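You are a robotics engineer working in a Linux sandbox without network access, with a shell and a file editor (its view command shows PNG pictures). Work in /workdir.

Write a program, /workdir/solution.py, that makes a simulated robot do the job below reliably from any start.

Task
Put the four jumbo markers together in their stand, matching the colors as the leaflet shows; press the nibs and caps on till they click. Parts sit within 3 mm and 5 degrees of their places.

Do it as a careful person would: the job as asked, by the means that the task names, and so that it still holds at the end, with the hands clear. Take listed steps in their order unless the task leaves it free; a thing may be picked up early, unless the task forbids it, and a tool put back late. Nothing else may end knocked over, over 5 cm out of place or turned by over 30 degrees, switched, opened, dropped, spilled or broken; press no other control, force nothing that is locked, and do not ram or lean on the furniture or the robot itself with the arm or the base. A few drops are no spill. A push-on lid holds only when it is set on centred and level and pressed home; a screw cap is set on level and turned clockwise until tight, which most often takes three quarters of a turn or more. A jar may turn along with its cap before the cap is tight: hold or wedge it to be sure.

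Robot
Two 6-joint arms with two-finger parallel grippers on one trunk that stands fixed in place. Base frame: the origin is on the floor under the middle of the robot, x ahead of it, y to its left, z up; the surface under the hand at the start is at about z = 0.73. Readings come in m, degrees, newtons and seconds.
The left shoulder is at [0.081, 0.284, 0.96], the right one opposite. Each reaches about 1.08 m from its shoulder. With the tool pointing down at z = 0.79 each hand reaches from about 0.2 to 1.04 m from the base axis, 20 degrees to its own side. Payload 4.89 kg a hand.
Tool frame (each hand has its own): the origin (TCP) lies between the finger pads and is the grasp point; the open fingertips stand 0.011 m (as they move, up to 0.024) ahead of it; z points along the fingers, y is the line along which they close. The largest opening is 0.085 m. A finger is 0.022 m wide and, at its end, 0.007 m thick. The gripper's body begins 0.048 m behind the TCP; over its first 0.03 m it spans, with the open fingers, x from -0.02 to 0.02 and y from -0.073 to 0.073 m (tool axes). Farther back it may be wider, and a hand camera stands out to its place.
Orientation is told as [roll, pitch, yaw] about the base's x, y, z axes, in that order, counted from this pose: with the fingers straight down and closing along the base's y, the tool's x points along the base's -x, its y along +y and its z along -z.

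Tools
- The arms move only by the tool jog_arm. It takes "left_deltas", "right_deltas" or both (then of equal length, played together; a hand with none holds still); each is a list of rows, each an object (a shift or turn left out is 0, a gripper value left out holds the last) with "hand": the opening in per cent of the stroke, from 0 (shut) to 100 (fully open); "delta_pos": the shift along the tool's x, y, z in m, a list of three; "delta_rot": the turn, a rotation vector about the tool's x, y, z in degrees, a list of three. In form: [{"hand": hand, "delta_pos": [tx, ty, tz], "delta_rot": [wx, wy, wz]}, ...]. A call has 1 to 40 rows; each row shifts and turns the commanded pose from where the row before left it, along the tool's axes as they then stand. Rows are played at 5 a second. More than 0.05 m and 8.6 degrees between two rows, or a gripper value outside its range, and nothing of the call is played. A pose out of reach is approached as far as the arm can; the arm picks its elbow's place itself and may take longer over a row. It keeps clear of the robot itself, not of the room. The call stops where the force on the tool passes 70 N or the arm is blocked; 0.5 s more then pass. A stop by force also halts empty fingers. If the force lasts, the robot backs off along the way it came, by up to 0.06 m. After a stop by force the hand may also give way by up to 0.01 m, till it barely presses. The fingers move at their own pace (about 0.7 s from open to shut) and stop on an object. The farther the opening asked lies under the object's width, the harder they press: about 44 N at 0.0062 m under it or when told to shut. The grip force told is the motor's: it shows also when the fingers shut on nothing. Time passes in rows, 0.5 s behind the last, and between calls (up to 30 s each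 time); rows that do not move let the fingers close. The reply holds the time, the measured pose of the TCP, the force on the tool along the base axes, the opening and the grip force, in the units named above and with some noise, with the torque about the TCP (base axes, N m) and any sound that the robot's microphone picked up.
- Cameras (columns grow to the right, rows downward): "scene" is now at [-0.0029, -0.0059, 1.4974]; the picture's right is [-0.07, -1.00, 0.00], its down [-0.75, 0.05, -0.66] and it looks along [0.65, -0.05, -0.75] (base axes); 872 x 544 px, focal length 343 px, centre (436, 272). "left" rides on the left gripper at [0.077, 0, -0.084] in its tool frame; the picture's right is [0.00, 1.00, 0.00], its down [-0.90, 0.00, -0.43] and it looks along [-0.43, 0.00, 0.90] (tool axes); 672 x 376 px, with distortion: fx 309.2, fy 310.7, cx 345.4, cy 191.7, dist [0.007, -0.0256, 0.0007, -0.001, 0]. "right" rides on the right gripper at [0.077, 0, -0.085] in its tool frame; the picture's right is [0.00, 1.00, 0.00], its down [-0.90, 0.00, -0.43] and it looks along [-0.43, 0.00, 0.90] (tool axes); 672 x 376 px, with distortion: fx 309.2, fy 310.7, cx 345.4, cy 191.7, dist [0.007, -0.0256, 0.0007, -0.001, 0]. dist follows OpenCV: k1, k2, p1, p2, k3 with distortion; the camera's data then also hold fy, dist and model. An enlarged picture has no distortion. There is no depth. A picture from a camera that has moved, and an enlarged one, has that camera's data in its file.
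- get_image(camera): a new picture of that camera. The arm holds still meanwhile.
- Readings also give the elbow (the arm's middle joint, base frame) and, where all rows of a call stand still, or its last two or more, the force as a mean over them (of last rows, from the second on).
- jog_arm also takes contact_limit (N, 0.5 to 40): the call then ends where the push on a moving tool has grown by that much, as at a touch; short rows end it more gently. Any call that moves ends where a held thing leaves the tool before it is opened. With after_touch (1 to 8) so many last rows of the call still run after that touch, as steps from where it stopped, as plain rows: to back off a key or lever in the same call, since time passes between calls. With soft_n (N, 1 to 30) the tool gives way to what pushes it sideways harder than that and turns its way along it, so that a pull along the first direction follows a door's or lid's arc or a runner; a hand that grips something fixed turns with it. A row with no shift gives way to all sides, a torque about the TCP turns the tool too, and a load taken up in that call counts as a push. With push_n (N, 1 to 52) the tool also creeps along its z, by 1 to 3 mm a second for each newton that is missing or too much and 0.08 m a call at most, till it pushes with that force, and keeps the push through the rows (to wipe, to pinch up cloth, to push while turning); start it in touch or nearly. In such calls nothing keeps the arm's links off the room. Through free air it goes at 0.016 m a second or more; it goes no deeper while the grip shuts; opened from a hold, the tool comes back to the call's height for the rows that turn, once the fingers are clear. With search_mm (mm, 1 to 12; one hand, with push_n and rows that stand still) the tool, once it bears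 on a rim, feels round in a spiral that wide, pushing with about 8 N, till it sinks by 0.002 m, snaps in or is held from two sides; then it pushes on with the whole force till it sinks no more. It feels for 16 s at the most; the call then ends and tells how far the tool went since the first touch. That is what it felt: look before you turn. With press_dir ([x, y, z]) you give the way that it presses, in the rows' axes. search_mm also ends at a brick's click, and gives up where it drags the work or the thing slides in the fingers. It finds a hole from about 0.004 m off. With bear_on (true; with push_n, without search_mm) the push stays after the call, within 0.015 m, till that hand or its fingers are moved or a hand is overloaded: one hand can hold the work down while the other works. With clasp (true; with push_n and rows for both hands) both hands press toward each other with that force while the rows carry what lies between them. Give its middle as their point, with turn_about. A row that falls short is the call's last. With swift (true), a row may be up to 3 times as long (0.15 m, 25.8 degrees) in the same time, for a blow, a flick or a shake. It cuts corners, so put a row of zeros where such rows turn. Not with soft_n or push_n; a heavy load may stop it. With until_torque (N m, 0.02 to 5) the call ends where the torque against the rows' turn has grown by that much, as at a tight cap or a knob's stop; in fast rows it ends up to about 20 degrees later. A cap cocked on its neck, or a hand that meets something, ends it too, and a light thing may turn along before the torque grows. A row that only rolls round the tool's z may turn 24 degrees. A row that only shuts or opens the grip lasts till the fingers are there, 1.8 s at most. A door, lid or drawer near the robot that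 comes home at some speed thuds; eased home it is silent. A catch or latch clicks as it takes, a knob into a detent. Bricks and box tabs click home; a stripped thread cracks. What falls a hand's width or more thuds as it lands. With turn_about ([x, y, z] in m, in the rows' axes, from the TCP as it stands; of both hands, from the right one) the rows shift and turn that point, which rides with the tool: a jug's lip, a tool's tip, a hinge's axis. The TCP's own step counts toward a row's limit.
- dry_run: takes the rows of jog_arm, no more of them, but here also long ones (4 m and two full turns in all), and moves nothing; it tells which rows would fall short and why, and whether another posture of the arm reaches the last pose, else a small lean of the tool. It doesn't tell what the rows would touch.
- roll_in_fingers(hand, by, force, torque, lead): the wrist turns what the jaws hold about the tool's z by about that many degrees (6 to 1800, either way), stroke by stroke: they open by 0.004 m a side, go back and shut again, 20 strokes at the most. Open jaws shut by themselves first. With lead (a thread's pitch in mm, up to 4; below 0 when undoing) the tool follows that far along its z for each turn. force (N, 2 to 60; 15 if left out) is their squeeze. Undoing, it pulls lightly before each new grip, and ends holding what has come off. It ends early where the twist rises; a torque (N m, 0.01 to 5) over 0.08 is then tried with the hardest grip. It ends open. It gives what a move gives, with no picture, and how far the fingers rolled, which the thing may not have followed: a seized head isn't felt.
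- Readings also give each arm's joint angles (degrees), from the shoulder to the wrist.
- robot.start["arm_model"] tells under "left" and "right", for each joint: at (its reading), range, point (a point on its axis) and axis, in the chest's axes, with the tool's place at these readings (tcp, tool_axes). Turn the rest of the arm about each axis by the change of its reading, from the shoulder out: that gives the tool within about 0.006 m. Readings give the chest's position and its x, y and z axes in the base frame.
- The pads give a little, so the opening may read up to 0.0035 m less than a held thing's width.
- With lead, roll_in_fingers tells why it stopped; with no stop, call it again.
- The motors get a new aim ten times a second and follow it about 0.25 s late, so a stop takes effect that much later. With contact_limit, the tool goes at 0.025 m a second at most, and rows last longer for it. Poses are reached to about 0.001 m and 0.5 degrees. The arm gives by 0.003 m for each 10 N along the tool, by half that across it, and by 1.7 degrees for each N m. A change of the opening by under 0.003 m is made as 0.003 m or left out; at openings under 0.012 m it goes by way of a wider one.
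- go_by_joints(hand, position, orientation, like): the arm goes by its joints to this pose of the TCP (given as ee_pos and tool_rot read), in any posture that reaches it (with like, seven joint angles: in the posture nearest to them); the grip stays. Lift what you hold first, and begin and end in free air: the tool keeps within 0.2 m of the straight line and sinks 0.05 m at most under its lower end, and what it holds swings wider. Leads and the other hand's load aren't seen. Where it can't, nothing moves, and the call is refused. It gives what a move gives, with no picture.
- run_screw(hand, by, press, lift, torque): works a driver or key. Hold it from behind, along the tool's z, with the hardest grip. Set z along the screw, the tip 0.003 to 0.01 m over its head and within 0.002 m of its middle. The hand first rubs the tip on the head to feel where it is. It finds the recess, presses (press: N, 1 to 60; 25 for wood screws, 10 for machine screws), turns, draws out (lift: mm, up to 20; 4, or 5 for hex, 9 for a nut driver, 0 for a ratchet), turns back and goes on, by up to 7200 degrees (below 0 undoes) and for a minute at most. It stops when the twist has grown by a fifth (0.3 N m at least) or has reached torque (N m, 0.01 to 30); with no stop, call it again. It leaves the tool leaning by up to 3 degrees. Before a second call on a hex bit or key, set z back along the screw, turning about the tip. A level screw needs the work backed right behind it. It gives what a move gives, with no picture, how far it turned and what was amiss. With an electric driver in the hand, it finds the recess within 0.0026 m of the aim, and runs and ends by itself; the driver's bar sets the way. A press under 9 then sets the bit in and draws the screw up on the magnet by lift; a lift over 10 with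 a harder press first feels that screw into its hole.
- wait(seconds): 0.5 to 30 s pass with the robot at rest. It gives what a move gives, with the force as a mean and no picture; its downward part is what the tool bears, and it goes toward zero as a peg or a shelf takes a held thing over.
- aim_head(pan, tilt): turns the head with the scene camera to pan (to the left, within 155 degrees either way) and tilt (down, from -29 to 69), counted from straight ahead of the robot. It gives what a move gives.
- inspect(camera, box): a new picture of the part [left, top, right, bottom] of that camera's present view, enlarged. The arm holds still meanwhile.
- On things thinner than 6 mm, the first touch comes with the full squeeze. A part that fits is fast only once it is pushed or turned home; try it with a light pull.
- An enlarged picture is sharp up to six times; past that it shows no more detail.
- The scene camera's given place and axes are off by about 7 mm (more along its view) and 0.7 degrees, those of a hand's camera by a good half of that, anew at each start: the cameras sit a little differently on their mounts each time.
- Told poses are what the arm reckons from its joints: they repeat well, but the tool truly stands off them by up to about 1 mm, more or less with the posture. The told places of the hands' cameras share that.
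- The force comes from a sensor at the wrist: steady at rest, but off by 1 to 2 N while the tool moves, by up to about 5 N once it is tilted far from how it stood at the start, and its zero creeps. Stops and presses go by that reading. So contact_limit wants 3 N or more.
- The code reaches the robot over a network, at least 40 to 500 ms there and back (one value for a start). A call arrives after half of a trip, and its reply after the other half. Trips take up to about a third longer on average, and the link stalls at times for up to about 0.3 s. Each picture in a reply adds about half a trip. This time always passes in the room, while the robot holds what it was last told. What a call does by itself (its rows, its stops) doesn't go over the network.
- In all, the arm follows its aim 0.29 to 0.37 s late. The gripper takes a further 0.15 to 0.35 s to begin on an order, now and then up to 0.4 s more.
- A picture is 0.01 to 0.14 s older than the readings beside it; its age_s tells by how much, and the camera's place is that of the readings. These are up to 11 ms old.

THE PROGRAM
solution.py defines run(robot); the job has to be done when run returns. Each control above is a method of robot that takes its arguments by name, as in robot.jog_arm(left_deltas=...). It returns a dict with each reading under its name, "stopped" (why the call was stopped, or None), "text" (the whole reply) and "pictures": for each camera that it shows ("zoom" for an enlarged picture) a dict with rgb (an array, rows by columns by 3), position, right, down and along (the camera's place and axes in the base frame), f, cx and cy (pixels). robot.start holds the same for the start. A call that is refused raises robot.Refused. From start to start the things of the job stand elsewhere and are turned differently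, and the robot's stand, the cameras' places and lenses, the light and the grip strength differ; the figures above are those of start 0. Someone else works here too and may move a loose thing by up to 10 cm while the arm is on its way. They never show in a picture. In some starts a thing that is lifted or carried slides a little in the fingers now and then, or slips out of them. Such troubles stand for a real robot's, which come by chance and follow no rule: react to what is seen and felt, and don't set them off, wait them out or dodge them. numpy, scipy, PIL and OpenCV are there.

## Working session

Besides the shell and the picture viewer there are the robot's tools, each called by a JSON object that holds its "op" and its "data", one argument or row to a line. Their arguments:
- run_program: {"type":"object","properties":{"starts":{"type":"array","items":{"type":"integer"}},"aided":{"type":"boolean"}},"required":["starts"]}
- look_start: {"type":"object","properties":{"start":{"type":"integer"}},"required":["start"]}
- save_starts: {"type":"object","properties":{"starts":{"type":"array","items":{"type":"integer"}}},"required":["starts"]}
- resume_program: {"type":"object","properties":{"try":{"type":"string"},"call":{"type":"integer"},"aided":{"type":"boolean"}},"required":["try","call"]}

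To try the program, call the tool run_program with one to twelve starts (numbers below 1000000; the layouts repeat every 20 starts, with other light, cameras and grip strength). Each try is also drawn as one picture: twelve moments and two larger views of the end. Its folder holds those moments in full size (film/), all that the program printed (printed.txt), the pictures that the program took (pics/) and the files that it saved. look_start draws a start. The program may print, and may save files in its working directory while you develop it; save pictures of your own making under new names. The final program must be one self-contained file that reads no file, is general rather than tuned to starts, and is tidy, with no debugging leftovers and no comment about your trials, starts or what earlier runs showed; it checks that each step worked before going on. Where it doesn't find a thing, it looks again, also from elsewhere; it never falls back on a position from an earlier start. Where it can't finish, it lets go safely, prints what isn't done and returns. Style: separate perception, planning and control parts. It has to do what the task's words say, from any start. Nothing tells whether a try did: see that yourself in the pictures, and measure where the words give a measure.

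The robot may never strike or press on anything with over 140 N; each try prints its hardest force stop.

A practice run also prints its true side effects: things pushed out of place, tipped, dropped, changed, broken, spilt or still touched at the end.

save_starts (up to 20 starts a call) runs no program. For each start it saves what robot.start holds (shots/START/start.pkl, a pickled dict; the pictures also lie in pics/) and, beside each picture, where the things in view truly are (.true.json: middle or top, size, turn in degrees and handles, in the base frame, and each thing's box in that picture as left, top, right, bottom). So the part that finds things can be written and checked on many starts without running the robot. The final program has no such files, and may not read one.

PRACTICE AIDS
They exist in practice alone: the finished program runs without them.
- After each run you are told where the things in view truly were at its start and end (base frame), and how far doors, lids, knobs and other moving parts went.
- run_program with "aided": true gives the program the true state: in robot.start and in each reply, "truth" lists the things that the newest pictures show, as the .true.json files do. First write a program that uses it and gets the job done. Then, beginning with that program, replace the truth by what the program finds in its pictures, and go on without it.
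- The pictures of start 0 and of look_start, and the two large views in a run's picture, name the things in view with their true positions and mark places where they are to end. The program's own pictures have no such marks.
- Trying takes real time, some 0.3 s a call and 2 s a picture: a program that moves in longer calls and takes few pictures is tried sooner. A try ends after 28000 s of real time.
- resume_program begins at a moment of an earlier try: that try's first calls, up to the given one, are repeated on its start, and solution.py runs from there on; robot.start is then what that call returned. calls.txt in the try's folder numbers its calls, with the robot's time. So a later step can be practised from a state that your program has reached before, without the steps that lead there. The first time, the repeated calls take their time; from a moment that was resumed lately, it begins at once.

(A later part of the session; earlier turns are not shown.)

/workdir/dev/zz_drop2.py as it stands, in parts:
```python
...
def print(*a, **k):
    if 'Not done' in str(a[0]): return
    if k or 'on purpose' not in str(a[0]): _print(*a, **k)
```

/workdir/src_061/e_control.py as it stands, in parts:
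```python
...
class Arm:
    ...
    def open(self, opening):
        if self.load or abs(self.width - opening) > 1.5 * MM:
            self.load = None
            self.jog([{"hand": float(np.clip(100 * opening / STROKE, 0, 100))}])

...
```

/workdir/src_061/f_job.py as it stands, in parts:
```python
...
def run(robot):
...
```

```bash
cd /workdir && cat src/f_job.py
```

```text
# ======================================================================================
# The job
# ======================================================================================

ROUNDS = 8  # tries at each part
HEAD_AIMS = ((0, 50), (15, 50), (-15, 50), (0, 62), (0, 38))  # pan, tilt
RING_VIEWS = ((70, 0, 0.27), (0, 30, 0.24), (-70, 0, 0.27), (0, -30, 0.22), (0, 0, 0.18),
              (35, 20, 0.3), (-35, -15, 0.3))  # the tool's yaw and tilt, and the camera's distance
SEARCH_SPOTS = ((-0.01, 0.25), (-0.1, 0.08), (0.13, 0.33), (-0.08, 0.48),
                (0.1, 0.1), (0.18, 0.5))  # from the stand: ahead, and toward the hand's own side
LINE_UPS, TOUCHES, NUDGE = 3, 5, 0.7 * MM  # for a part that catches on a rim
HOLD_PUSH, TOP_PUSH, LIGHT_PUSH = 27, 55, 8  # N
ENTERED, SEATED = 3 * MM, 3 * MM  # how far past the rim, and how near its seat, a part has to be
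CLOSED = 1 * MM  # a joint that is this tight has clicked, heard or not
SIDESTEPS = (0, 1.5 * MM, -1.5 * MM)  # for fingertips that land on an edge beside their part


class Job:
    def __init__(self, robot):
        self.link = Link(robot)
        self.arms = {hand: Arm(self.link, hand) for hand in HANDS}
        self.board, self.arm = None, None  # the arm at work; the other one is parked
        self.home = set()  # the parts that were seen in their seats
        self.clicked = set()  # those that were heard to click
        self.misses = collections.Counter()  # how often each part escaped a grasp
        self.nudges = collections.Counter()  # how often each part was nudged
        self.searches = 0

    def work(self):
        self.get_to_know()
        for name in STEPS:
            for attempt, colour in itertools.product(range(ROUNDS), self.order(name)):
                if (name, colour) not in self.home and self.is_due(name, colour):
                    try:
                        self.assemble(name, colour, attempt)
                    except Setback as setback:
                        print(f"{colour} {name}: {setback}")
                        self.let_go()
                        if (name, colour) in self.board.loose:
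                            self.board.forget_around(self.board.loose[name, colour].pose.foot)

    def order(self, name):
        """The colours, those whose parts lie on the side of the arm at work first."""
        def far(colour):
            part = self.board.loose.get((name, colour))
            return part is None or self.board.hands_for(part.pose.foot)[0] != self.arm.hand
        return sorted(COLOURS, key=far)

    def is_due(self, name, colour):
        return all((earlier, colour) in self.home for earlier in STEPS[:STEPS.index(name)])

    def undone(self):
        return [f"{colour} {name}" for name in STEPS for colour in COLOURS if (name, colour) not in self.home]

    # ---- Getting to know the table

    def get_to_know(self):
        """Find the board, check each hand's camera on it, and look over both sides."""
        self.find_board()
        views = []
        for hand in HANDS:
            self.use(hand)
            self.calibrate()
            self.measure_heap()
            with contextlib.suppress(Setback):
                views.append(self.overview(SEARCH_SPOTS[0]))
                self.note_parts(views[-1])
        self.board.leaflet = leaflet_foot(views, self.board.frame)

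    def find_board(self):
        for hand, arm in self.arms.items():
            with contextlib.suppress(NoWay):
                arm.move(Frame(np.array([0.36, 0.33 * HANDS[hand], 1.2]), TOOL_DOWN))
        for pan, tilt in HEAD_AIMS:
            view = self.link.scene()
            for stand, slots in map(stand_from_rings, itertools.islice(find_rings(view, TABLE_HINT - TABLE_LEVEL), 4)):
                close = self.link.scene(view.project(stand.origin), 0.36 * view.scale(stand.origin))
                if len(ring_outlines(close, stand)) > 1:
                    self.board = Board(stand, slots, *clutter_map(view, stand))
                    return
            self.link.call("aim_head", pan=pan, tilt=tilt)
        raise Setback("the stand wasn't found")

    def park(self, arm):
        spot = self.board.frame.to_world([0, 0.36 * HANDS[arm.hand], 0])
        if np.linalg.norm(arm.tool.origin[1:] - (spot[1], 1.2)) > 0.02:
            arm.travel([Frame(np.array([x, spot[1], 1.2]), TOOL_DOWN) for x in (0.36, 0.42)], Obstacles(self.board))

    def use(self, hand):
        """Put this arm to work, with the other one out of its way."""
        for arm in self.arms.values():
            if arm.hand != hand:
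                self.park(arm)
        self.arm = self.arms[hand]

    def calibrate(self):
        """Measure the camera's colour cast and mount, and the stand's place, by looking from several sides."""
        arm, board, sightings = self.arm, self.board, []
        for yaw, tilt, distance in RING_VIEWS:
            axes = tool_axes(board.yaw + yaw * HANDS[arm.hand], tilt)
            eye = arm.mount.origin + distance * arm.mount.axes @ unit(np.array([0, -0.1, 1]))
            with contextlib.suppress(Setback):
                arm.travel([Frame(board.frame.origin - axes @ eye, axes)], Obstacles(board))
                if not sightings:
                    arm.gains *= white_balance(arm.look(board.frame.origin, 0.5), board.frame)
                view = arm.look(board.frame.origin, 0.42 if yaw else 0.28)
                outlines = ring_outlines(view, board.frame)
                sightings += [(arm.tool, view, outlines)] if len(outlines) > 2 else []
            if len(sightings) >= 4:
                mount, stand, error = calibrate(sightings, arm.mount, board.frame, board.slots)
                if error < 0.4 * MM:
                    break
        else:
            raise Setback(f"the {arm.hand} hand's camera couldn't be checked on the stand")
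        arm.mount = mount
        if arm.hand == next(iter(HANDS)):
            board.place(stand)
        else:
            arm.offset = board.frame.origin - stand.origin

    def measure_heap(self):
        """Look at a heap of cloth on this hand's side from the stand, from the front and from above."""
        board = self.board
        points = board.heap()
        points = points[board.frame.to_local(points)[:, 1] * HANDS[self.arm.hand] > 0]
        if len(points) == 0:
            return
        middle, front = points.mean(axis=0, keepdims=True) - 0.03 * UP, board.yaw + 180
        inward = azimuth(board.frame.origin - middle[0])
        sides = (inward + 15, 60), (inward, 35), (front, 35), (front, 88), (front, 70)
        self.trim_heap(middle, sides, 0.38, 0.55, ["heap"])

    def measure_room(self, point):
        """Look at the room over this point beside the heap: low from the stand, from above and from outside."""
        yaw, outward = self.board.yaw, 90 * HANDS[self.arm.hand]
        sides = (yaw - outward, 35), (yaw + 180, 88), (yaw + outward, 70)
        self.trim_heap(point[None] + 0.04 * UP, sides, 0.25, 0.3)

    def trim_heap(self, points, sides, distance, width, without=()):
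        """Carve the heap with a view from about each (azimuth, elevation) that the arm can take."""
        for side, elevation in sides:
            ways = [sight_line(side + aside, elevation + rise) for rise in (0, 10, -10) for aside in (0, 15, -15)]
            with contextlib.suppress(Setback):
                self.board.carve_heap(self.view_from(points, ways, distance, width, without))

    def view_from(self, points, ways, distance, width, without=()):
        """Look at the points from the first of these directions that the arm can take."""
        arm, board = self.arm, self.board
        goals = viewpoints(arm.hand, arm.tool, arm.mount, points, ways, distance, width, Obstacles(board, without))
        arm.travel(goals, Obstacles(board))
        arm.open(STROKE)
        return arm.look(points.mean(axis=0), width)

    def note_parts(self, view):
        """Update the loose parts from this view, and give those that it shows by name and colour."""
        board = self.board
        cut_off = [(KINDS[part.name].pieces, part.pose) for part in board.loose.values()
                   if not in_full_view(view, part)]
        clear = view.without(board.marker_solids() + cut_off)
        seen = {(part.name, colour): part for colour in COLOURS for part in find_parts(clear, colour, board)
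                if in_full_view(view, part)}
        for key, part in list(seen.items()):
            if key in board.loose and part.share < min(0.7, board.loose[key].share):
                continue
            board.loose = {other: known for other, known in board.loose.items()
                           if known.colour != part.colour or other in seen or not clash(view, known, part)}
            board.loose[key] = part
        return seen

    def overview(self, spot):
        board = self.board
        target = board.frame.to_world([(spot[0], spot[1] * HANDS[self.arm.hand], 0.09)])
        ways = [sight_line(board.yaw + 180, elevation) for elevation in (84, 75, 65)]
        return self.view_from(target, ways, 0.33, 0.52)

    def search(self, key):
        """Look over the table until the part is found, on the side of the arm at work first."""
        self.searches += 1
        aside = 0.025 * heading(140 * self.searches)[:2]  # each search has views of its own
        hands = sorted(HANDS, key=lambda hand: hand != self.arm.hand)
        for spots, hand in itertools.product((SEARCH_SPOTS[:2], SEARCH_SPOTS[2:]), hands):
            self.use(hand)
            for spot in spots:
                with contextlib.suppress(Setback):
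                    if key in self.note_parts(self.overview(spot + aside)) and self.board.loose[key].share > 0.7:
                        return
        if key not in self.board.loose:
            raise Setback("it is nowhere to be seen")

    def locate(self, name, colour):
        """The part's sighting, measured well enough to plan a grasp."""
        key, kind, board = (name, colour), KINDS[name], self.board
        if key not in board.loose:
            self.search(key)
        part = board.loose[key]
        if board.in_rack(part.pose):
            return part
        self.use(board.hands_for(part.pose.foot)[0])
        if board.is_by_heap(part.pose.at(kind.length / 2)):
            self.measure_room(part.pose.at(kind.length / 2))
        ends, views = part.pose.at(np.array([[-0.015], [kind.length + 0.015]])) + 0.005 * UP, []
        for end in (0, 180):
            ways = [sight_line(azimuth(part.pose.axis) + end + aside, elevation)
                    for elevation in (42, 52, 62, 75) for aside in (15, -15, 35, -35)]
            with contextlib.suppress(NoWay):
                views.append(self.view_from(ends, ways, 0.2, 0.1 + kind.length, [key]))
        if not views:
            raise Setback("the camera can't get near it")
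        found = [seen[key] for seen in map(self.note_parts, views) if key in seen]
        part = orient([view.without(board.marker_solids()) for view in views], found or [part], board)
        if part.share < 0.55:
            board.loose.pop(key, None)
            raise Setback("it isn't where it was seen before")
        board.loose[key] = part
        return part

    # ---- Taking and laying down

    def fetch(self, name, colour):
        """Take a part in a hold that suits its marker, first getting it into the open if need be."""
        for _ in range(5):
            part = self.locate(name, colour)
            plan = None if self.misses[name, colour] % 2 else self.approach(part, strict=True)
            if not plan and self.nudge(part):
                self.misses[name, colour] = 0
                continue
            grasp, direct = plan or self.approach(part, strict=False) or (None, False)
            if grasp is None:
                self.make_room(part)
                continue
            self.pick(part, grasp)
            if direct:
                return
            self.lay_down()
        raise Setback("it couldn't be brought into the open")

    def make_room(self, part):
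        """Take away a part that lies close beside this one."""
        for key in self.board.neighbours(part):
            other = self.locate(*key)
            plan = self.approach(other, strict=False)
            if plan:
                self.pick(other, plan[0])
                self.lay_down()
                return
        raise Setback("the fingers have no room to take it")

    def approach(self, part, strict):
        """Bring a hand over the part; gives its grasp, and whether that leads straight to the marker."""
        plans = pick_plans(part, self.board, strict)
        for hand, grasp, direct in put_last(4 * self.misses[part.name, part.colour], plans):
            self.use(hand)
            ready, goal = grasp.ready(part.pose), grasp.tool(part.pose)
            with contextlib.suppress(NoWay):
                self.arm.travel([ready], Obstacles(self.board), goal.origin - ready.origin, grasp.opening)
                return grasp, direct
        return None

    def sight_again(self, part):
        """From above the part: measure it once more."""
        kind, key = KINDS[part.name], (part.name, part.colour)
        view = self.arm.look(part.pose.at(0.6 * kind.length), 0.06 + kind.length)
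        now = refine([view.without(self.board.marker_solids())], part, self.board)
        if now.share < 0.5 or np.linalg.norm(now.pose.at(kind.grip) - part.pose.at(kind.grip)) > 8 * MM:
            del self.board.loose[key]
            raise Setback("it isn't where it was seen before")
        self.board.loose[key] = now
        return now

    def nudge(self, part):
        """Roll or drag a part away from what it lies against; tells whether there was a way to do so."""
        key = part.name, part.colour
        for hand, nudge, yaw in put_last(max(self.nudges[key] - 1, 0), nudge_plans(part, self.board)):
            self.use(hand)
            arm, (tool, _) = self.arm, next(nudge.strokes(part.pose, yaw))
            try:
                arm.travel([tool.shifted(0.05 * UP)], Obstacles(self.board), -0.05 * UP, nudge.opening)
            except NoWay:
                continue
            part = self.sight_again(part)
            self.nudges[key] += 1
            for tool, shift in nudge.strokes(part.pose, yaw):
                if not any(arm.land(tool.shifted(aside * tool.axes[:, 0])) for aside in SIDESTEPS):
                    break
                arm.shift(-TOUCH * GIVE_DOWN * UP)
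                arm.shift(shift, 5 * MM if nudge.along else 2 * MM, contact_limit=3 * TOUCH)
                arm.shift(7 * MM * UP, MM)
            else:
                part.pose = nudge.result(part.pose)
            arm.shift(0.05 * UP)
            return True
        return False

    def pick(self, part, grasp):
        """From above the part: take it and lift it."""
        arm, board, key = self.arm, self.board, (part.name, part.colour)
        part = self.sight_again(part)
        goal, ready = grasp.tool(part.pose), grasp.ready(part.pose)
        arm.settle(ready.shifted(-0.015 * UP))
        self.misses[key] += 1
        if arm.lower(goal) and arm.tool.origin[2] > goal.origin[2] + 2 * MM:
            raise Setback("the fingers met something on the way down")
        arm.shut()
        if not -3.5 * MM < arm.width - grasp.width < 2.5 * MM:
            arm.open(grasp.opening)
            raise Setback("the fingers didn't close on it as they should")
        arm.load = Load(board.loose.pop(key), grasp, grasp.held(part.pose, arm.tool))
        self.misses[key] -= 1
        self.nudges[key] = 0
        arm.move(ready, step=0.015)

    def lay_down(self):
        """Lay the held part on a free spot of the mat, or else put it back where it was."""
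        arm, board, load = self.arm, self.board, self.arm.load
        back = tool_for(load.held, load.part.pose, tool_angles(load.grasp.tool(load.part.pose).axes)[0])
        spots = itertools.chain(lay_downs(arm.hand, load.grasp, load.held, board), [back])
        above = arm.travel((spot.shifted(0.045 * UP) for spot in spots), Obstacles(board))
        arm.settle(above.shifted(-0.012 * UP))
        self.set_down(0.034)

    def set_down(self, depth):
        """Lower the held part until it rests, by `depth` at the most, and let go of it."""
        arm, load, rest = self.arm, self.arm.load, self.arm.force
        arm.feed(depth, TOUCH, rest)
        arm.ease(rest)
        part = Sighting(load.part.name, load.part.colour, load.held.moved_by(arm.tool), 0.5)
        self.board.loose[part.name, part.colour] = part
        arm.open(load.grasp.opening)
        arm.shift(0.05 * UP)

    def let_go(self):
        """After a setback: get the hand clear, and put down what it still holds."""
        arm = self.arm
        with contextlib.suppress(Setback):
            if arm.shift(0.04 * UP, 5 * MM, contact_limit=2 * TOUCH):
                arm.shift(-0.05 * arm.tool.axes[:, 2], 5 * MM, contact_limit=2 * TOUCH)
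        for put_down in (self.lay_down, lambda: self.set_down(arm.tool.origin[2] - self.board.level(TABLE_LEVEL))):
            with contextlib.suppress(Setback):
                if arm.load:
                    put_down()

    # ---- Putting together

    def assemble(self, name, colour, attempt):
        """Get one part into its place, and check that it is there."""
        kind, key = KINDS[name], (name, colour)
        proud = self.inspect_marker(name, colour) if attempt else None
        if proud is None:
            self.clicked.discard(key)
            self.fetch(name, colour)
            with self.listening(key):
                self.insert(kind, colour, STEPS.index(name))
            proud = self.inspect_marker(name, colour)
        if proud is None:
            raise Setback("it isn't on its marker")
        if proud > SEATED or kind.clicks and key not in self.clicked:
            with self.listening(key):
                self.press_home(name, colour, proud)
            proud = self.inspect_marker(name, colour)
        if proud is None or proud > SEATED:
            raise Setback("it hasn't gone home")
        if kind.clicks and key not in self.clicked and (attempt == 0 or proud > CLOSED):
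            raise Setback("it hasn't clicked")
        self.home.add(key)

    @contextlib.contextmanager
    def listening(self, key):
        """Take any click that is heard meanwhile for this part's."""
        clicks = self.link.clicks
        try:
            yield
        finally:
            if self.link.clicks > clicks:
                self.clicked.add(key)

    def line_up(self, kind, colour, step):
        """Hold the part over its marker and measure both; gives the tool's yaw there."""
        arm, board, load = self.arm, self.board, self.arm.load
        marker, top = board.markers[colour], board.markers[colour].at(marker_top(step))
        aside = 0.025 if abs(load.held.axis[0]) < 0.4 else 0.0  # lets the camera see past an upright hand's load
        goal = arm.travel((tool_for(load.held, Pose(top + 0.055 * UP + aside * heading(yaw), UP), yaw)
                           for yaw in seating_yaws(arm.hand, kind, load.held, colour, board)), Obstacles(board))
        yaw = tool_angles(goal.axes)[0]
        high = arm.look(top + 0.05 * UP + aside / 2 * heading(yaw), 0.26)
        unmarked = high.without([(marker_pieces(step), marker)])
        load.held, share = pose_in_hand(unmarked, arm.tool, colour, kind, load.held)
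        if share < 0.45:
            raise Setback("it can't be made out in the fingers")
        views = [high.without([(kind.pieces, load.held.moved_by(arm.tool))])]
        arm.move(tool_for(load.held, Pose(top + 0.015 * UP + aside * heading(yaw), UP), yaw), step=0.02)
        views.append(arm.look(top, 0.18).without([(kind.pieces, load.held.moved_by(arm.tool))]))
        marker, share = marker_pose(views, colour, step, marker)
        if share < 0.45:
            raise Setback("its marker can't be made out")
        board.markers[colour] = marker
        return yaw

    def insert(self, kind, colour, step):
        """Bring the held part down into or onto its marker, and let go of it there."""
        arm, board = self.arm, self.board
        clear, depth = marker_top(step) - kind.mouth, kind.mouth - kind.seat - kind.release
        for _ in range(LINE_UPS):
            yaw = self.line_up(kind, colour, step)
            mouth = board.markers[colour].at(kind.mouth)
            arm.settle(tool_for(arm.load.held, Pose(mouth + (clear + 3 * MM) * UP, UP), yaw))
            rest = arm.wrench()
            if self.enter(kind, mouth, yaw, rest):
                spare = 0 if kind.release else 1.5 * MM
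                arm.feed(depth + spare - arm.sunk(mouth), HOLD_PUSH if kind.clicks else LIGHT_PUSH, rest[0])
                arm.ease(rest[0])
                if arm.sunk(mouth) > depth - 0.015:
                    board.done[colour] = step + 1
                    arm.open(2 * kind.radius + PLAYS[1])
                    arm.shift((max(kind.length - kind.grip, 0.02) + 0.03) * UP)
                    return
            arm.shift((arm.sunk(mouth) + clear + 0.02) * UP, 5 * MM)
        raise Setback("it catches on its marker")

    def enter(self, kind, mouth, yaw, rest):
        """Lower the held part past the rim; where it lands on that, lift it and try again nearer the middle."""
        arm = self.arm
        for _ in range(TOUCHES):
            arm.feed(ENTERED + 1.5 * MM - arm.sunk(mouth), LIGHT_PUSH, rest[0])
            if abs(arm.sunk(mouth)) > ENTERED:  # it is in, or it has landed on something above the rim
                return arm.sunk(mouth) > 0
            foot = arm.load.held.moved_by(arm.tool).foot
            rim = unit(arm.touch_point(rest, foot[2]) - foot)
            arm.ease(rest[0])
            mouth = mouth + (NUDGE if kind.clicks else -NUDGE) * rim  # a sleeve goes toward the touch, a rod away
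            arm.shift(2.5 * MM * UP)
            arm.settle(tool_for(arm.load.held, Pose(np.array([*mouth[:2], foot[2] + 2.5 * MM]), UP), yaw))
        return False

    def inspect_marker(self, name, colour):
        """How far the part stands proud of its seat, or None if it isn't on its marker."""
        board, step = self.board, STEPS.index(name)
        top, views = marker_top(step + 1), []
        ends = board.markers[colour].at(np.array([[-0.012], [top + 0.016]]))
        for side in (1, -1):
            ways = [sight_line(board.yaw + 180 + side * aside, elevation)
                    for elevation in (38, 48) for aside in (32, 20, 8)]
            views.append(self.view_from(ends, ways, 0.2, 0.08 + 1.5 * top, [colour]))
        board.markers[colour], proud = seating(views, colour, name, board.markers[colour])
        board.done[colour] = step + (proud is not None)
        return proud

    def press_home(self, name, colour, proud):
        """Press on the part from above: on a nib's shoulder with the neck between the fingertips, else on its top."""
        arm, board, kind = self.arm, self.board, KINDS[name]
        width, height = (2 * NECK_RADIUS, NECK[0]) if name == "nib" else (0.0, kind.length)
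        point, opening = board.markers[colour].at(kind.seat + proud + height), width and width + 6 * MM
        above = point + UP * (tip_reach(width) + 0.04)
        goals = (Frame(above, tool_axes(yaw)) for yaw in press_yaws(arm.hand, point, opening, colour, board))
        goal = arm.travel(goals, Obstacles(board), opening=opening)
        arm.settle(goal.shifted(-0.012 * UP))
        rest = arm.force
        arm.lower(goal.shifted(-0.038 * UP))
        if width:
            arm.shut()
        arm.feed(max(proud, 0) + 7 * MM, TOP_PUSH if kind.clicks else LIGHT_PUSH, rest)
        arm.ease(rest)
        if width:
            arm.open(opening)
        arm.shift(0.045 * UP)

    def finish(self):
        """Leave the hands empty and clear of the table."""
        for _ in range(4 if self.arm else 0):
            with contextlib.suppress(Setback):
                if not self.arm.load:
                    self.park(self.arm)
                    return
            self.let_go()


def run(robot):
    job = Job(robot)
    try:
        job.work()
    except Setback as setback:
        print(f"Stopped: {setback}")
    finally:
        job.finish()
    undone = job.undone()
    print(f"Not done: {', '.join(undone)}." if undone else "All four markers are put together.")
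```

```bash
cd /workdir && python - <<'E'
import re,os
d='runs/061_start614'
calls=[l.split() for l in open(d+'/calls.txt')]
pics=sorted(f for f in os.listdir(d+'/pics') if f.endswith('.png') or f.endswith('.jpg'))
print(len(pics), pics[:5], pics[-3:])
looks=[c for c in calls if c[3] in('inspect','get_image')]
print(len(looks))
for c in calls:
    if 380<float(c[1])<900: print(f"{c[0]}:{c[1]}{c[3][0]}",end=' ')
E
cat dev/mont.py; cat dev/t54.py | head -40
```

```text
185 ['000_left.png', '000_right.png', '000_scene.png', '004_scene.png', '005_zoom.png'] ['974_zoom.png', '983_zoom.png', '985_zoom.png']
182
264:380.2j 265:380.4i 266:380.6d 267:382.6j 268:382.7i 269:383.1d 270:384.9j 271:387.9j 272:388.0i 273:389.5j 274:390.9j 275:392.4j 276:395.5j 277:397.1j 278:399.0j 279:399.1d 280:402.5j 281:402.6i 282:404.3j 283:404.5i 284:406.2j 285:407.6j 286:409.0j 287:410.1w 288:411.3w 289:412.4w 290:414.4j 291:422.0j 292:423.4j 293:425.2j 294:425.3d 295:427.5j 296:429.5j 297:429.6i 298:429.9d 299:431.9j 300:432.0i 301:432.4d 302:433.9j 303:436.6j 304:436.7i 305:438.2j 306:439.6j 307:442.8j 308:444.2j 309:446.2j 310:446.3d 311:448.3j 312:448.5i 313:450.2j 314:450.3i 315:452.1j 316:453.4j 317:454.9j 318:456.0w 319:457.1w 320:458.2w 321:460.2j 322:467.8j 323:469.2j 324:471.0j 325:471.2d 326:473.4j 327:475.6j 328:475.7i 329:475.9d 330:477.9j 331:478.0i 332:478.4d 333:482.1j 334:482.3d 335:486.9j 336:487.0i 337:487.3d 338:491.7j 339:492.0i 340:493.1d 341:494.8j 342:497.8j 343:497.9i 344:500.8j 345:500.9d 346:503.3j 347:505.1j 348:505.2i 349:506.0d 350:510.8j 351:510.9i 352:511.2d 353:515.4j 354:515.5i 355:516.5d 356:518.3j 357:521.7j 358:521.8i 359:523.3j 360:524.7j 361:526.1j 362:529.3j 363:530.9j 364:532.7j 365:532.9d 366:536.7j 367:536.8i 368:538.5j 369:538.7i 370:540.2j 371:541.6j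 372:543.0j 373:544.1w 374:545.3w 375:546.4w 376:549.6j 377:551.5j 378:552.9j 379:554.3j 380:555.8j 381:557.2j 382:558.6j 383:560.0j 384:561.4j 385:562.8j 386:564.8j 387:564.9d 388:567.1j 389:568.9j 390:569.1i 391:569.4d 392:572.2j 393:572.4i 394:572.7d 395:575.1j 396:575.2i 397:575.4d 398:579.2j 399:579.3i 400:580.1d 401:581.7j 402:585.3j 403:585.4i 404:586.9j 405:588.3j 406:589.7j 407:593.1j 408:594.5j 409:596.5j 410:596.7d 411:604.1j 412:604.2i 413:606.2j 414:606.3i 415:607.8j 416:609.2j 417:610.6j 418:611.7w 419:612.9w 420:614.0w 421:617.2j 422:618.6j 423:620.0j 424:621.4j 425:622.8j 426:624.2j 427:625.6j 428:627.0j 429:628.4j 430:629.8j 431:631.2j 432:632.6j 433:634.0j 434:635.4j 435:636.6j 436:638.6j 437:638.7d 438:641.1j 439:642.9j 440:643.0i 441:643.2d 442:646.2j 443:646.4i 444:646.7d 445:648.5j 446:650.9j 447:652.3j 448:655.3j 449:656.9j 450:658.2j 451:659.6j 452:661.0j 453:662.4j 454:663.9j 455:665.3j 456:666.7j 457:668.1j 458:669.5j 459:670.9j 460:672.3j 461:673.7j 462:675.1j 463:676.5j 464:677.9j 465:679.7j 466:679.8d 467:682.2j 468:683.8j 469:683.9i 470:684.1d 471:687.0j 472:687.2i 473:687.6d 474:691.1j 475:691.2i 476:691.5d 477:696.9j 478:697.0i 479:697.5d 480:699.5j 481:702.3j 482:702.5i 483:704.0j 484:707.2j 485:708.8j 486:710.6j 487:710.8d 488:717.0j 489:717.1i 490:719.0j 491:719.1i 492:720.7j 493:722.1j 494:723.5j 495:724.6w 496:725.7w 497:726.9w 498:729.6j 499:731.0j 500:732.4j 501:733.8j 502:734.9w 503:736.0w 504:737.1w 505:738.5j 506:739.9j 507:741.3j 508:742.7j 509:744.1j 510:745.5j 511:747.1j 512:748.5j 513:749.9j 514:751.4j 515:752.8j 516:753.9w 517:755.0w 518:756.1w 519:757.5j 520:758.9j 521:760.3j 522:761.7j 523:763.1j 524:764.5j 525:766.0j 526:767.4j 527:768.8j 528:770.2j 529:771.3w 530:772.4w 531:773.5w 532:774.9j 533:776.3j 534:777.7j 535:779.1j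 536:780.7j 537:782.1j 538:783.5j 539:784.9j 540:786.0w 541:787.1w 542:788.3w 543:789.7j 544:791.1j 545:792.5j 546:793.9j 547:795.3j 548:796.7j 549:798.2j 550:799.5j 551:801.0j 552:802.4j 553:803.7j 554:804.9w 555:806.0w 556:807.2w 557:808.6j 558:810.0j 559:811.4j 560:812.8j 561:814.2j 562:815.6j 563:818.1j 564:818.2d 565:819.6j 566:819.7i 567:821.6j 568:821.7i 569:823.2j 570:824.6j 571:826.1j 572:827.2w 573:828.3w 574:829.4w 575:832.3j 576:833.7j 577:835.1j 578:836.5j 579:837.6w 580:838.7w 581:839.8w 582:841.2j 583:842.6j 584:844.0j 585:845.5j 586:846.9j 587:848.3j 588:850.0j 589:851.4j 590:852.8j 591:854.2j 592:855.3w 593:856.4w 594:857.5w 595:858.9j 596:860.3j 597:861.7j 598:863.1j 599:864.5j 600:865.9j 601:867.5j 602:868.9j 603:870.3j 604:871.7j 605:872.9w 606:874.0w 607:875.1w 608:876.5j 609:877.9j 610:879.3j 611:880.7j 612:882.1j 613:883.5j 614:885.0j 615:886.4j 616:887.8j 617:889.2j 618:890.3w 619:891.4w 620:892.7w 621:894.1j 622:895.5j 623:896.9j 624:898.3j import sys,glob
from PIL import Image,ImageDraw
# mont.py out cols scale files...
out,cols,sc=sys.argv[1],int(sys.argv[2]),float(sys.argv[3]); fs=sys.argv[4:]
ims=[Image.open(f).convert('RGB') for f in fs]
ims=[i.resize((int(i.width*sc),int(i.height*sc)),Image.LANCZOS) for i in ims]
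w=max(i.width for i in ims); h=max(i.height for i in ims)
M=Image.new('RGB',(w*cols,h*((len(ims)+cols-1)//cols)))
for k,i in enumerate(ims):
    ImageDraw.Draw(i).text((3,3),'/'.join(fs[k].split('/')[-3::2]),fill=(255,0,0))
    M.paste(i,((k%cols)*w,(k//cols)*h))
M.save(out)
from t50 import *
T,h,b,p=setup('/workdir/runs/058_start489'); n=h['carved'][0]
corr=camera_frame(pic(T.files[n])).inverse().then(Frame(*T.p['views'][n]['camera'])); mount=Frame(*h['mount'])
D='/workdir/runs/057_start489/pics/'
sp=pic(D+'004_scene.png'); v=View(sp,camera_frame(sp)); st,_=stand_from_rings(next(find_rings(v,0.777)))
b2=Board(b.frame,b.slots,*clutter_map(v,st)); b2.leaflet=b.leaflet; b2.done=b.done; b2.loose=b.loose; b=b2
for f in ('026','030','033','037'):
    q=pic(D+f+'_zoom.png'); cam=camera_frame(q).then(corr); tool=cam.then(mount.inverse())
    b.carve_heap(View(q,cam,T.gains('left')).without(hulls=tool.to_world(finger_points(STROKE)))); print(f,len(b.heap()))
base=b.heap_room
for dx in (-1,0,1,2):
    q=Sighting(p.name,p.colour,Pose(p.pose.foot+[dx*MM,0,0],p.pose.axis),1); report('dx %d'%dx,b,q)
solid=base<0; top=np.where(solid.any(2),solid.shape[2]-1-np.argmax(solid[...,::-1],2),-1)
for i in range(23,34): print('   x%3d '%((MAP_LOW[0]+i*CELL)*1000+.5),''.join('.' if v<0 else '%x'%v for v in top[i,130:152]))
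for k,n in h['extra'].items():
    b.heap_room=base; b.carve_heap(T.view(n)); print(k,len(list(pick_plans(p,b,True))),end='; ')
```

```bash
cd /workdir && cat src/e_control.py; python dev/mont.py /tmp/m.png 2 1 runs/061_start614/film/05* runs/061_start614/film/06* runs/061_start614/film/07* runs/061_start614/film/08*
```

```text
# ======================================================================================
# Control
# ======================================================================================

GIVE_DOWN, GIVE_ASIDE = 0.35 * MM, 0.15 * MM  # how far the tool yields to a newton
ROWS_PER_CALL, STILL = 40, [{}, {}]
STEP, SWING = 0.045, 7.5  # the longest row, and its widest turn
TOUCH = 4.5  # N


class Setback(Exception):
    """A step didn't go as planned."""


class NoWay(Setback):
    """The arm can't get to a place."""


def crop(picture, middle, width):
    """A box within the picture and of its shape, about so many pixels wide around the middle."""
    size = np.array(picture["rgb"].shape[1::-1])
    half = size / 2 * np.clip(width / size[0], 1 / 6, 0.98)
    middle = np.clip(middle, half, size - half)
    return np.concatenate([middle - half, middle + half]).astype(int).tolist()


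class Link:
    """The robot, with its latest readings and a count of the clicks that it has heard."""

    def __init__(self, robot):
        self.robot, self.readings, self.clicks = robot, robot.start, 0

    def call(self, control, **arguments):
        try:
            reply = getattr(self.robot, control)(**arguments)
        except self.robot.Refused as refusal:
            raise Setback(f"{control} was refused: {refusal}") from refusal
        if "left_ee_pos" in reply:
            self.readings = reply
        self.clicks += len(re.findall("heard:.*(?:snap|click)", reply["text"]))
        return reply

    def scene(self, middle=None, width=None):
        """The head camera's view, or the part of it around a pixel, enlarged."""
        if middle is None:
            picture = self.call("get_image", camera="scene")["pictures"]["scene"]
        else:
            box = crop(self.robot.start["pictures"]["scene"], middle, width)
            picture = self.call("inspect", camera="scene", box=box)["pictures"]["zoom"]
        return View(picture, camera_frame(picture))


@dataclass
class Load:
    """A part in the fingers."""
    part: Sighting  # as it lay before
    grasp: Grasp
    held: Pose  # in the tool's frame


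class Arm:
    """One arm with its gripper and camera."""

    def __init__(self, link, hand):
        self.link, self.hand, self.load = link, hand, None
        self.offset = np.zeros(3)  # makes its told positions agree with those of the other arm
        self.lens = link.robot.start["pictures"][hand]
        self.gains = np.ones(3)  # take the colour cast out of its pictures
        self.mount = self.tool.inverse().then(camera_frame(self.lens))

    def reading(self, name):
        return np.array(self.link.readings[f"{self.hand}_{name}"], float)

    @property
    def tool(self):
        return Frame(self.reading("ee_pos") + self.offset, turn("xyz", self.reading("tool_rot")) @ TOOL_DOWN)

    @property
    def width(self):
        return float(self.reading("width"))

    @property
    def force(self):
        return self.reading("ft_force")

    def sunk(self, point):
        """How far the held part's foot is below this point."""
        return point[2] - self.load.held.moved_by(self.tool).foot[2]

    def spheres(self):
        return hand_spheres(min(self.width, STROKE), self.load and (self.load.grasp.kind, self.load.held))

    def rows(self, corners, step, swing, pause=STILL):
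        rows, last = [], self.tool
        for corner in corners:
            for tool in line(self.hand, last, corner, step, swing):
                change, last = last.inverse().then(tool), tool
                rows.append({"delta_pos": change.origin.tolist(),
                             "delta_rot": Rotation.from_matrix(change.axes).as_rotvec(degrees=True).tolist()})
            rows += pause
        return rows

    def jog(self, rows, **options):
        """Play the rows; tells whether a touch that the options allow for has ended them."""
        for first in range(0, len(rows), ROWS_PER_CALL):
            deltas = {f"{self.hand}_deltas": rows[first:first + ROWS_PER_CALL]}
            reply = self.link.call("jog_arm", **deltas, **options)
            if self.load and self.width < self.load.grasp.width - 4.5 * MM:
                self.load = None
                raise Setback("it slipped out of the fingers")
            if "out of reach" in reply["text"]:
                raise NoWay("the arm fell short of its place")
            if reply["stopped"] and not options:
                raise Setback(reply["stopped"])
            if reply["stopped"]:
                return True
        return False

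    def move(self, *corners, step=STEP):
        self.jog(self.rows(corners, step, SWING))

    def can_follow(self, corners):
        """Whether the robot has the whole way in reach, tried with the rows of the move if they fit in a call."""
        rows = self.rows(corners, STEP, SWING, pause=[])
        if len(rows) > ROWS_PER_CALL:
            rows = self.rows(corners, 2.5 * STEP, 2.5 * SWING, pause=[])
        return "short" not in self.link.call("dry_run", **{f"{self.hand}_deltas": rows})["text"]

    def settle(self, goal):
        """Move to the goal, and take out what is left of the way."""
        for _ in range(3):
            self.move(goal, step=0.02)
            error = self.tool.inverse().then(goal)
            if np.linalg.norm(error.origin) < 0.35 * MM and Rotation.from_matrix(error.axes).magnitude() < 0.005:
                break

    def travel(self, goals, obstacles, onward=np.zeros(3), opening=None):
        """Go to the first of these goals that has a free way and lets the hand shift onward; gives that goal.

        A new opening is set before the way if the fingers have room for that, else after it.
        """
        early = opening is not None and clearance(self.hand, self.tool, hand_spheres(opening), obstacles) > 6 * MM
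        spheres = hand_spheres(opening) if early else self.spheres()
        for goal in goals:
            for corners in itertools.islice(routes(self.hand, self.tool, goal, spheres, obstacles), 3):
                if self.can_follow(corners + [goal.shifted(onward)]):
                    if early:
                        self.open(opening)
                    self.move(*corners)
                    if opening is not None and not early:
                        self.open(opening)
                    return goal
        raise NoWay("the arm has no free way there")

    def shift(self, way, step=0.02, **options):
        count = max(int(np.ceil(np.linalg.norm(way) / step)), 1)
        return self.jog([{"delta_pos": (way @ self.tool.axes / count).tolist()}] * count + STILL, **options)

    def lower(self, goal, step=3 * MM):
        """Creep to the goal; tells whether the hand touched something on the way."""
        return self.jog(self.rows([goal], step, 2), contact_limit=TOUCH)

    def land(self, goal):
        """Come down from above until the hand touches something; tells whether that happened at the goal."""
        self.settle(goal.shifted(0.022 * UP))
        return self.lower(goal.shifted(-3 * MM * UP), 1.5 * MM) and self.tool.origin[2] < goal.origin[2] + 2 * MM

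    def open(self, opening):
        if self.load or abs(self.width - opening) > 1.5 * MM:
            self.load = None
            self.jog([{"hand": float(np.clip(100 * opening / STROKE, 0, 100))}])

    def shut(self):
        self.jog([{"hand": 0}])

    def relief(self, anchor, rest):
        """The sideways step that keeps the tool over the anchor and yields to what pushes it aside."""
        return 0.5 * (anchor - self.tool.origin + GIVE_ASIDE * (self.force - rest)) * (1, 1, 0)

    def feed(self, depth, most, rest):
        """Go down by `depth`, but only until something clicks or the push has grown to `most`."""
        clicks, anchor, free = self.link.clicks, self.tool.origin, (self.force - rest)[2] < 2
        bottom = anchor[2] - depth
        for _ in range(25):
            push, left = (self.force - rest)[2], self.tool.origin[2] - bottom
            if push > most or left < 0.4 * MM or self.link.clicks > clicks:
                break
            if free and left > 3 * MM:
                self.shift(self.relief(self.tool.origin, rest) - left * UP, 2 * MM, contact_limit=TOUCH)
                anchor, free = self.tool.origin, False
            else:
                step = np.clip((most - push) * GIVE_DOWN, MM, 2.5 * MM)
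                self.shift(self.relief(anchor, rest) - step * UP)
                free = (self.force - rest)[2] < 2 and self.tool.origin[2] - bottom < left - step / 2

    def ease(self, rest):
        """Take the push off again."""
        anchor = self.tool.origin
        for _ in range(8):
            push = (self.force - rest)[2]
            if push < 2.5:
                break
            self.shift(self.relief(anchor, rest) + min(push * GIVE_DOWN, 4 * MM) * UP)

    def wrench(self):
        """The force on the tool and the torque about it, as a mean of a few readings at rest."""
        readings = []
        for _ in range(3):
            self.link.call("wait", seconds=0.5)
            readings.append([self.force, self.reading("torque")])
        return np.mean(readings, axis=0)

    def touch_point(self, rest, level):
        """Where on this level the tool bears, going by how its wrench has changed."""
        force, torque = self.wrench() - rest
        force[2], drop = max(force[2], 1), level - self.tool.origin[2]
        return self.tool.origin + (np.cross(UP, torque) + drop * force) / force[2]

    def look(self, target, width):
        """An enlarged view, about so wide at the target, with the fingers left aside."""
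        tool, lens = self.tool, self.lens
        camera = tool.then(self.mount)
        local = camera.to_local(target)
        box = crop(lens, (lens["cx"], lens["cy"]) + lens["f"] * local[:2] / local[2], lens["f"] * width / local[2])
        picture = self.link.call("inspect", camera=self.hand, box=box)["pictures"]["zoom"]
        return View(picture, camera, self.gains).without(hulls=tool.to_world(finger_points(min(self.width, STROKE))))
```

```bash
cd /workdir && python - <<'E'
import os,subprocess
d='runs/061_start614/pics/'
pics=sorted((int(f.split('_')[0]),f) for f in os.listdir(d) if f.endswith('.png'))
sel=[d+f for n,f in pics if 300<n<575]
print(len(sel),[os.path.basename(s)[:3] for s in sel])
subprocess.run(['python','dev/mont.py','/tmp/m.png','6','0.42']+sel)
E
```

```text
37 ['302', '305', '309', '319', '321', '336', '339', '344', '352', '354', '369', '372', '378', '381', '385', '390', '393', '397', '401', '410', '412', '434', '438', '441', '444', '448', '458', '460', '487', '490', '517', '520', '523', '526', '530', '538', '540']
```

View /tmp/m.png

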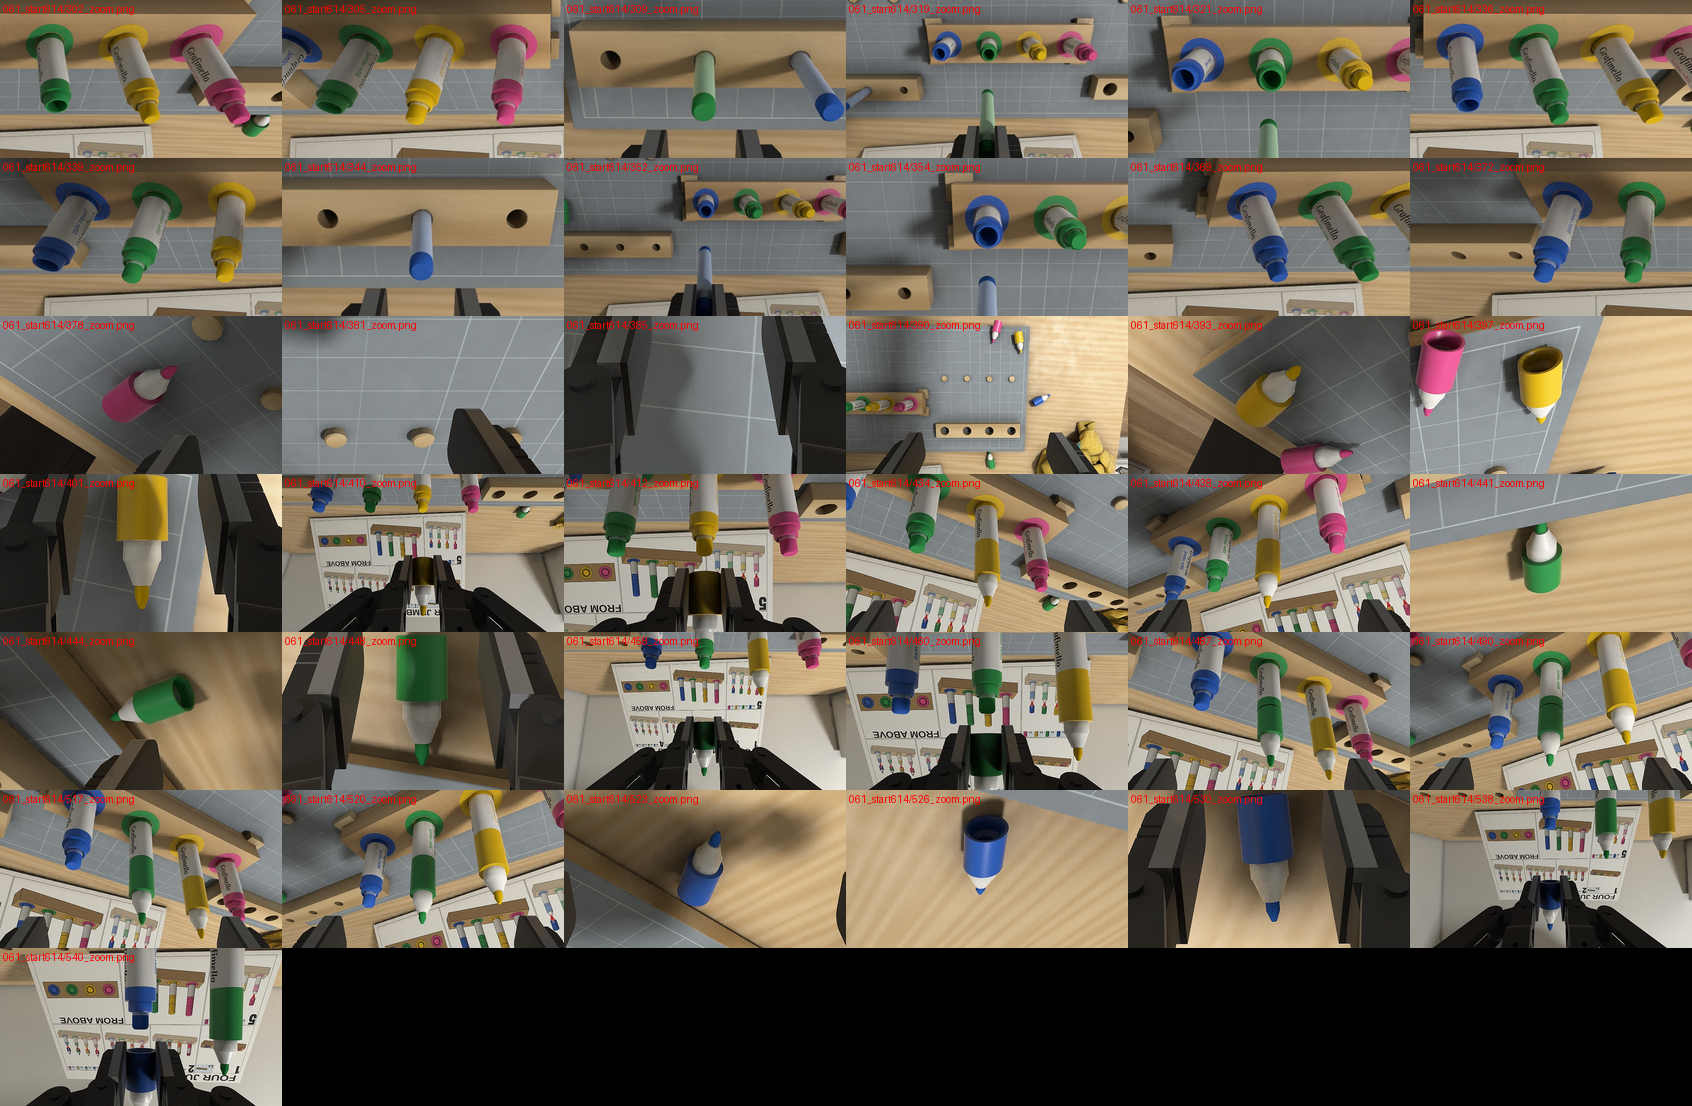

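```bash
cd /workdir && python - <<'E'
import os,subprocess
d='runs/061_start614/pics/'
pics=sorted((int(f.split('_')[0]),f) for f in os.listdir(d) if f.endswith('.png'))
sel=[d+f for n,f in pics if 530<=n<720][:12]
print(len(sel),[os.path.basename(s)[:3] for s in sel])
subprocess.run(['python','dev/mont.py','/tmp/m.png','3','0.85']+sel)
calls=[l.split() for l in open('runs/061_start614/calls.txt')]
k=0
for c in calls:
    if c[3]!='dry_run': k+=1
    if 685<float(c[1])<1060 and c[3] in('inspect','dry_run'): print(f"{c[0]}/{k}:{c[1]}{c[3][0]}",end=' ')
E
```

```text
10 ['530', '538', '540', '617', '619', '695', '697', '712', '715', '718']
472/401:687.2i 473/401:687.6d 475/403:691.2i 476/403:691.5d 478/405:697.0i 479/405:697.5d 482/408:702.5i 487/412:710.8d 489/414:717.1i 491/416:719.1i 564/488:818.2d 566/490:819.7i 568/492:821.7i 639/562:918.4d 641/564:920.0i 643/566:921.8i 645/567:924.9d 655/576:943.9d 658/579:948.4i 659/579:948.6d 661/581:951.6i 662/581:951.9d 664/583:954.6i 665/583:955.1d 667/585:957.4i 668/585:958.0d 670/586:961.3d 672/588:964.5i 673/588:965.1d 675/590:967.4i 676/590:968.3d 678/591:971.5d 680/593:975.0i 681/593:975.4d 683/595:977.9i 684/595:978.4d 686/597:982.3i 687/597:982.5d 689/599:986.9i 690/599:987.6d 693/602:992.4i 700/608:1003.5d 702/610:1007.4i 704/612:1009.4i 721/628:1033.6d 724/631:1037.5i 725/631:1037.8d 727/633:1040.9i 728/633:1041.4d 730/635:1044.3i 731/635:1044.5d 733/637:1047.5i 734/637:1047.8d 736/639:1052.5i 737/639:1052.7d 739/641:1057.2i 740/641:1058.6d 
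```

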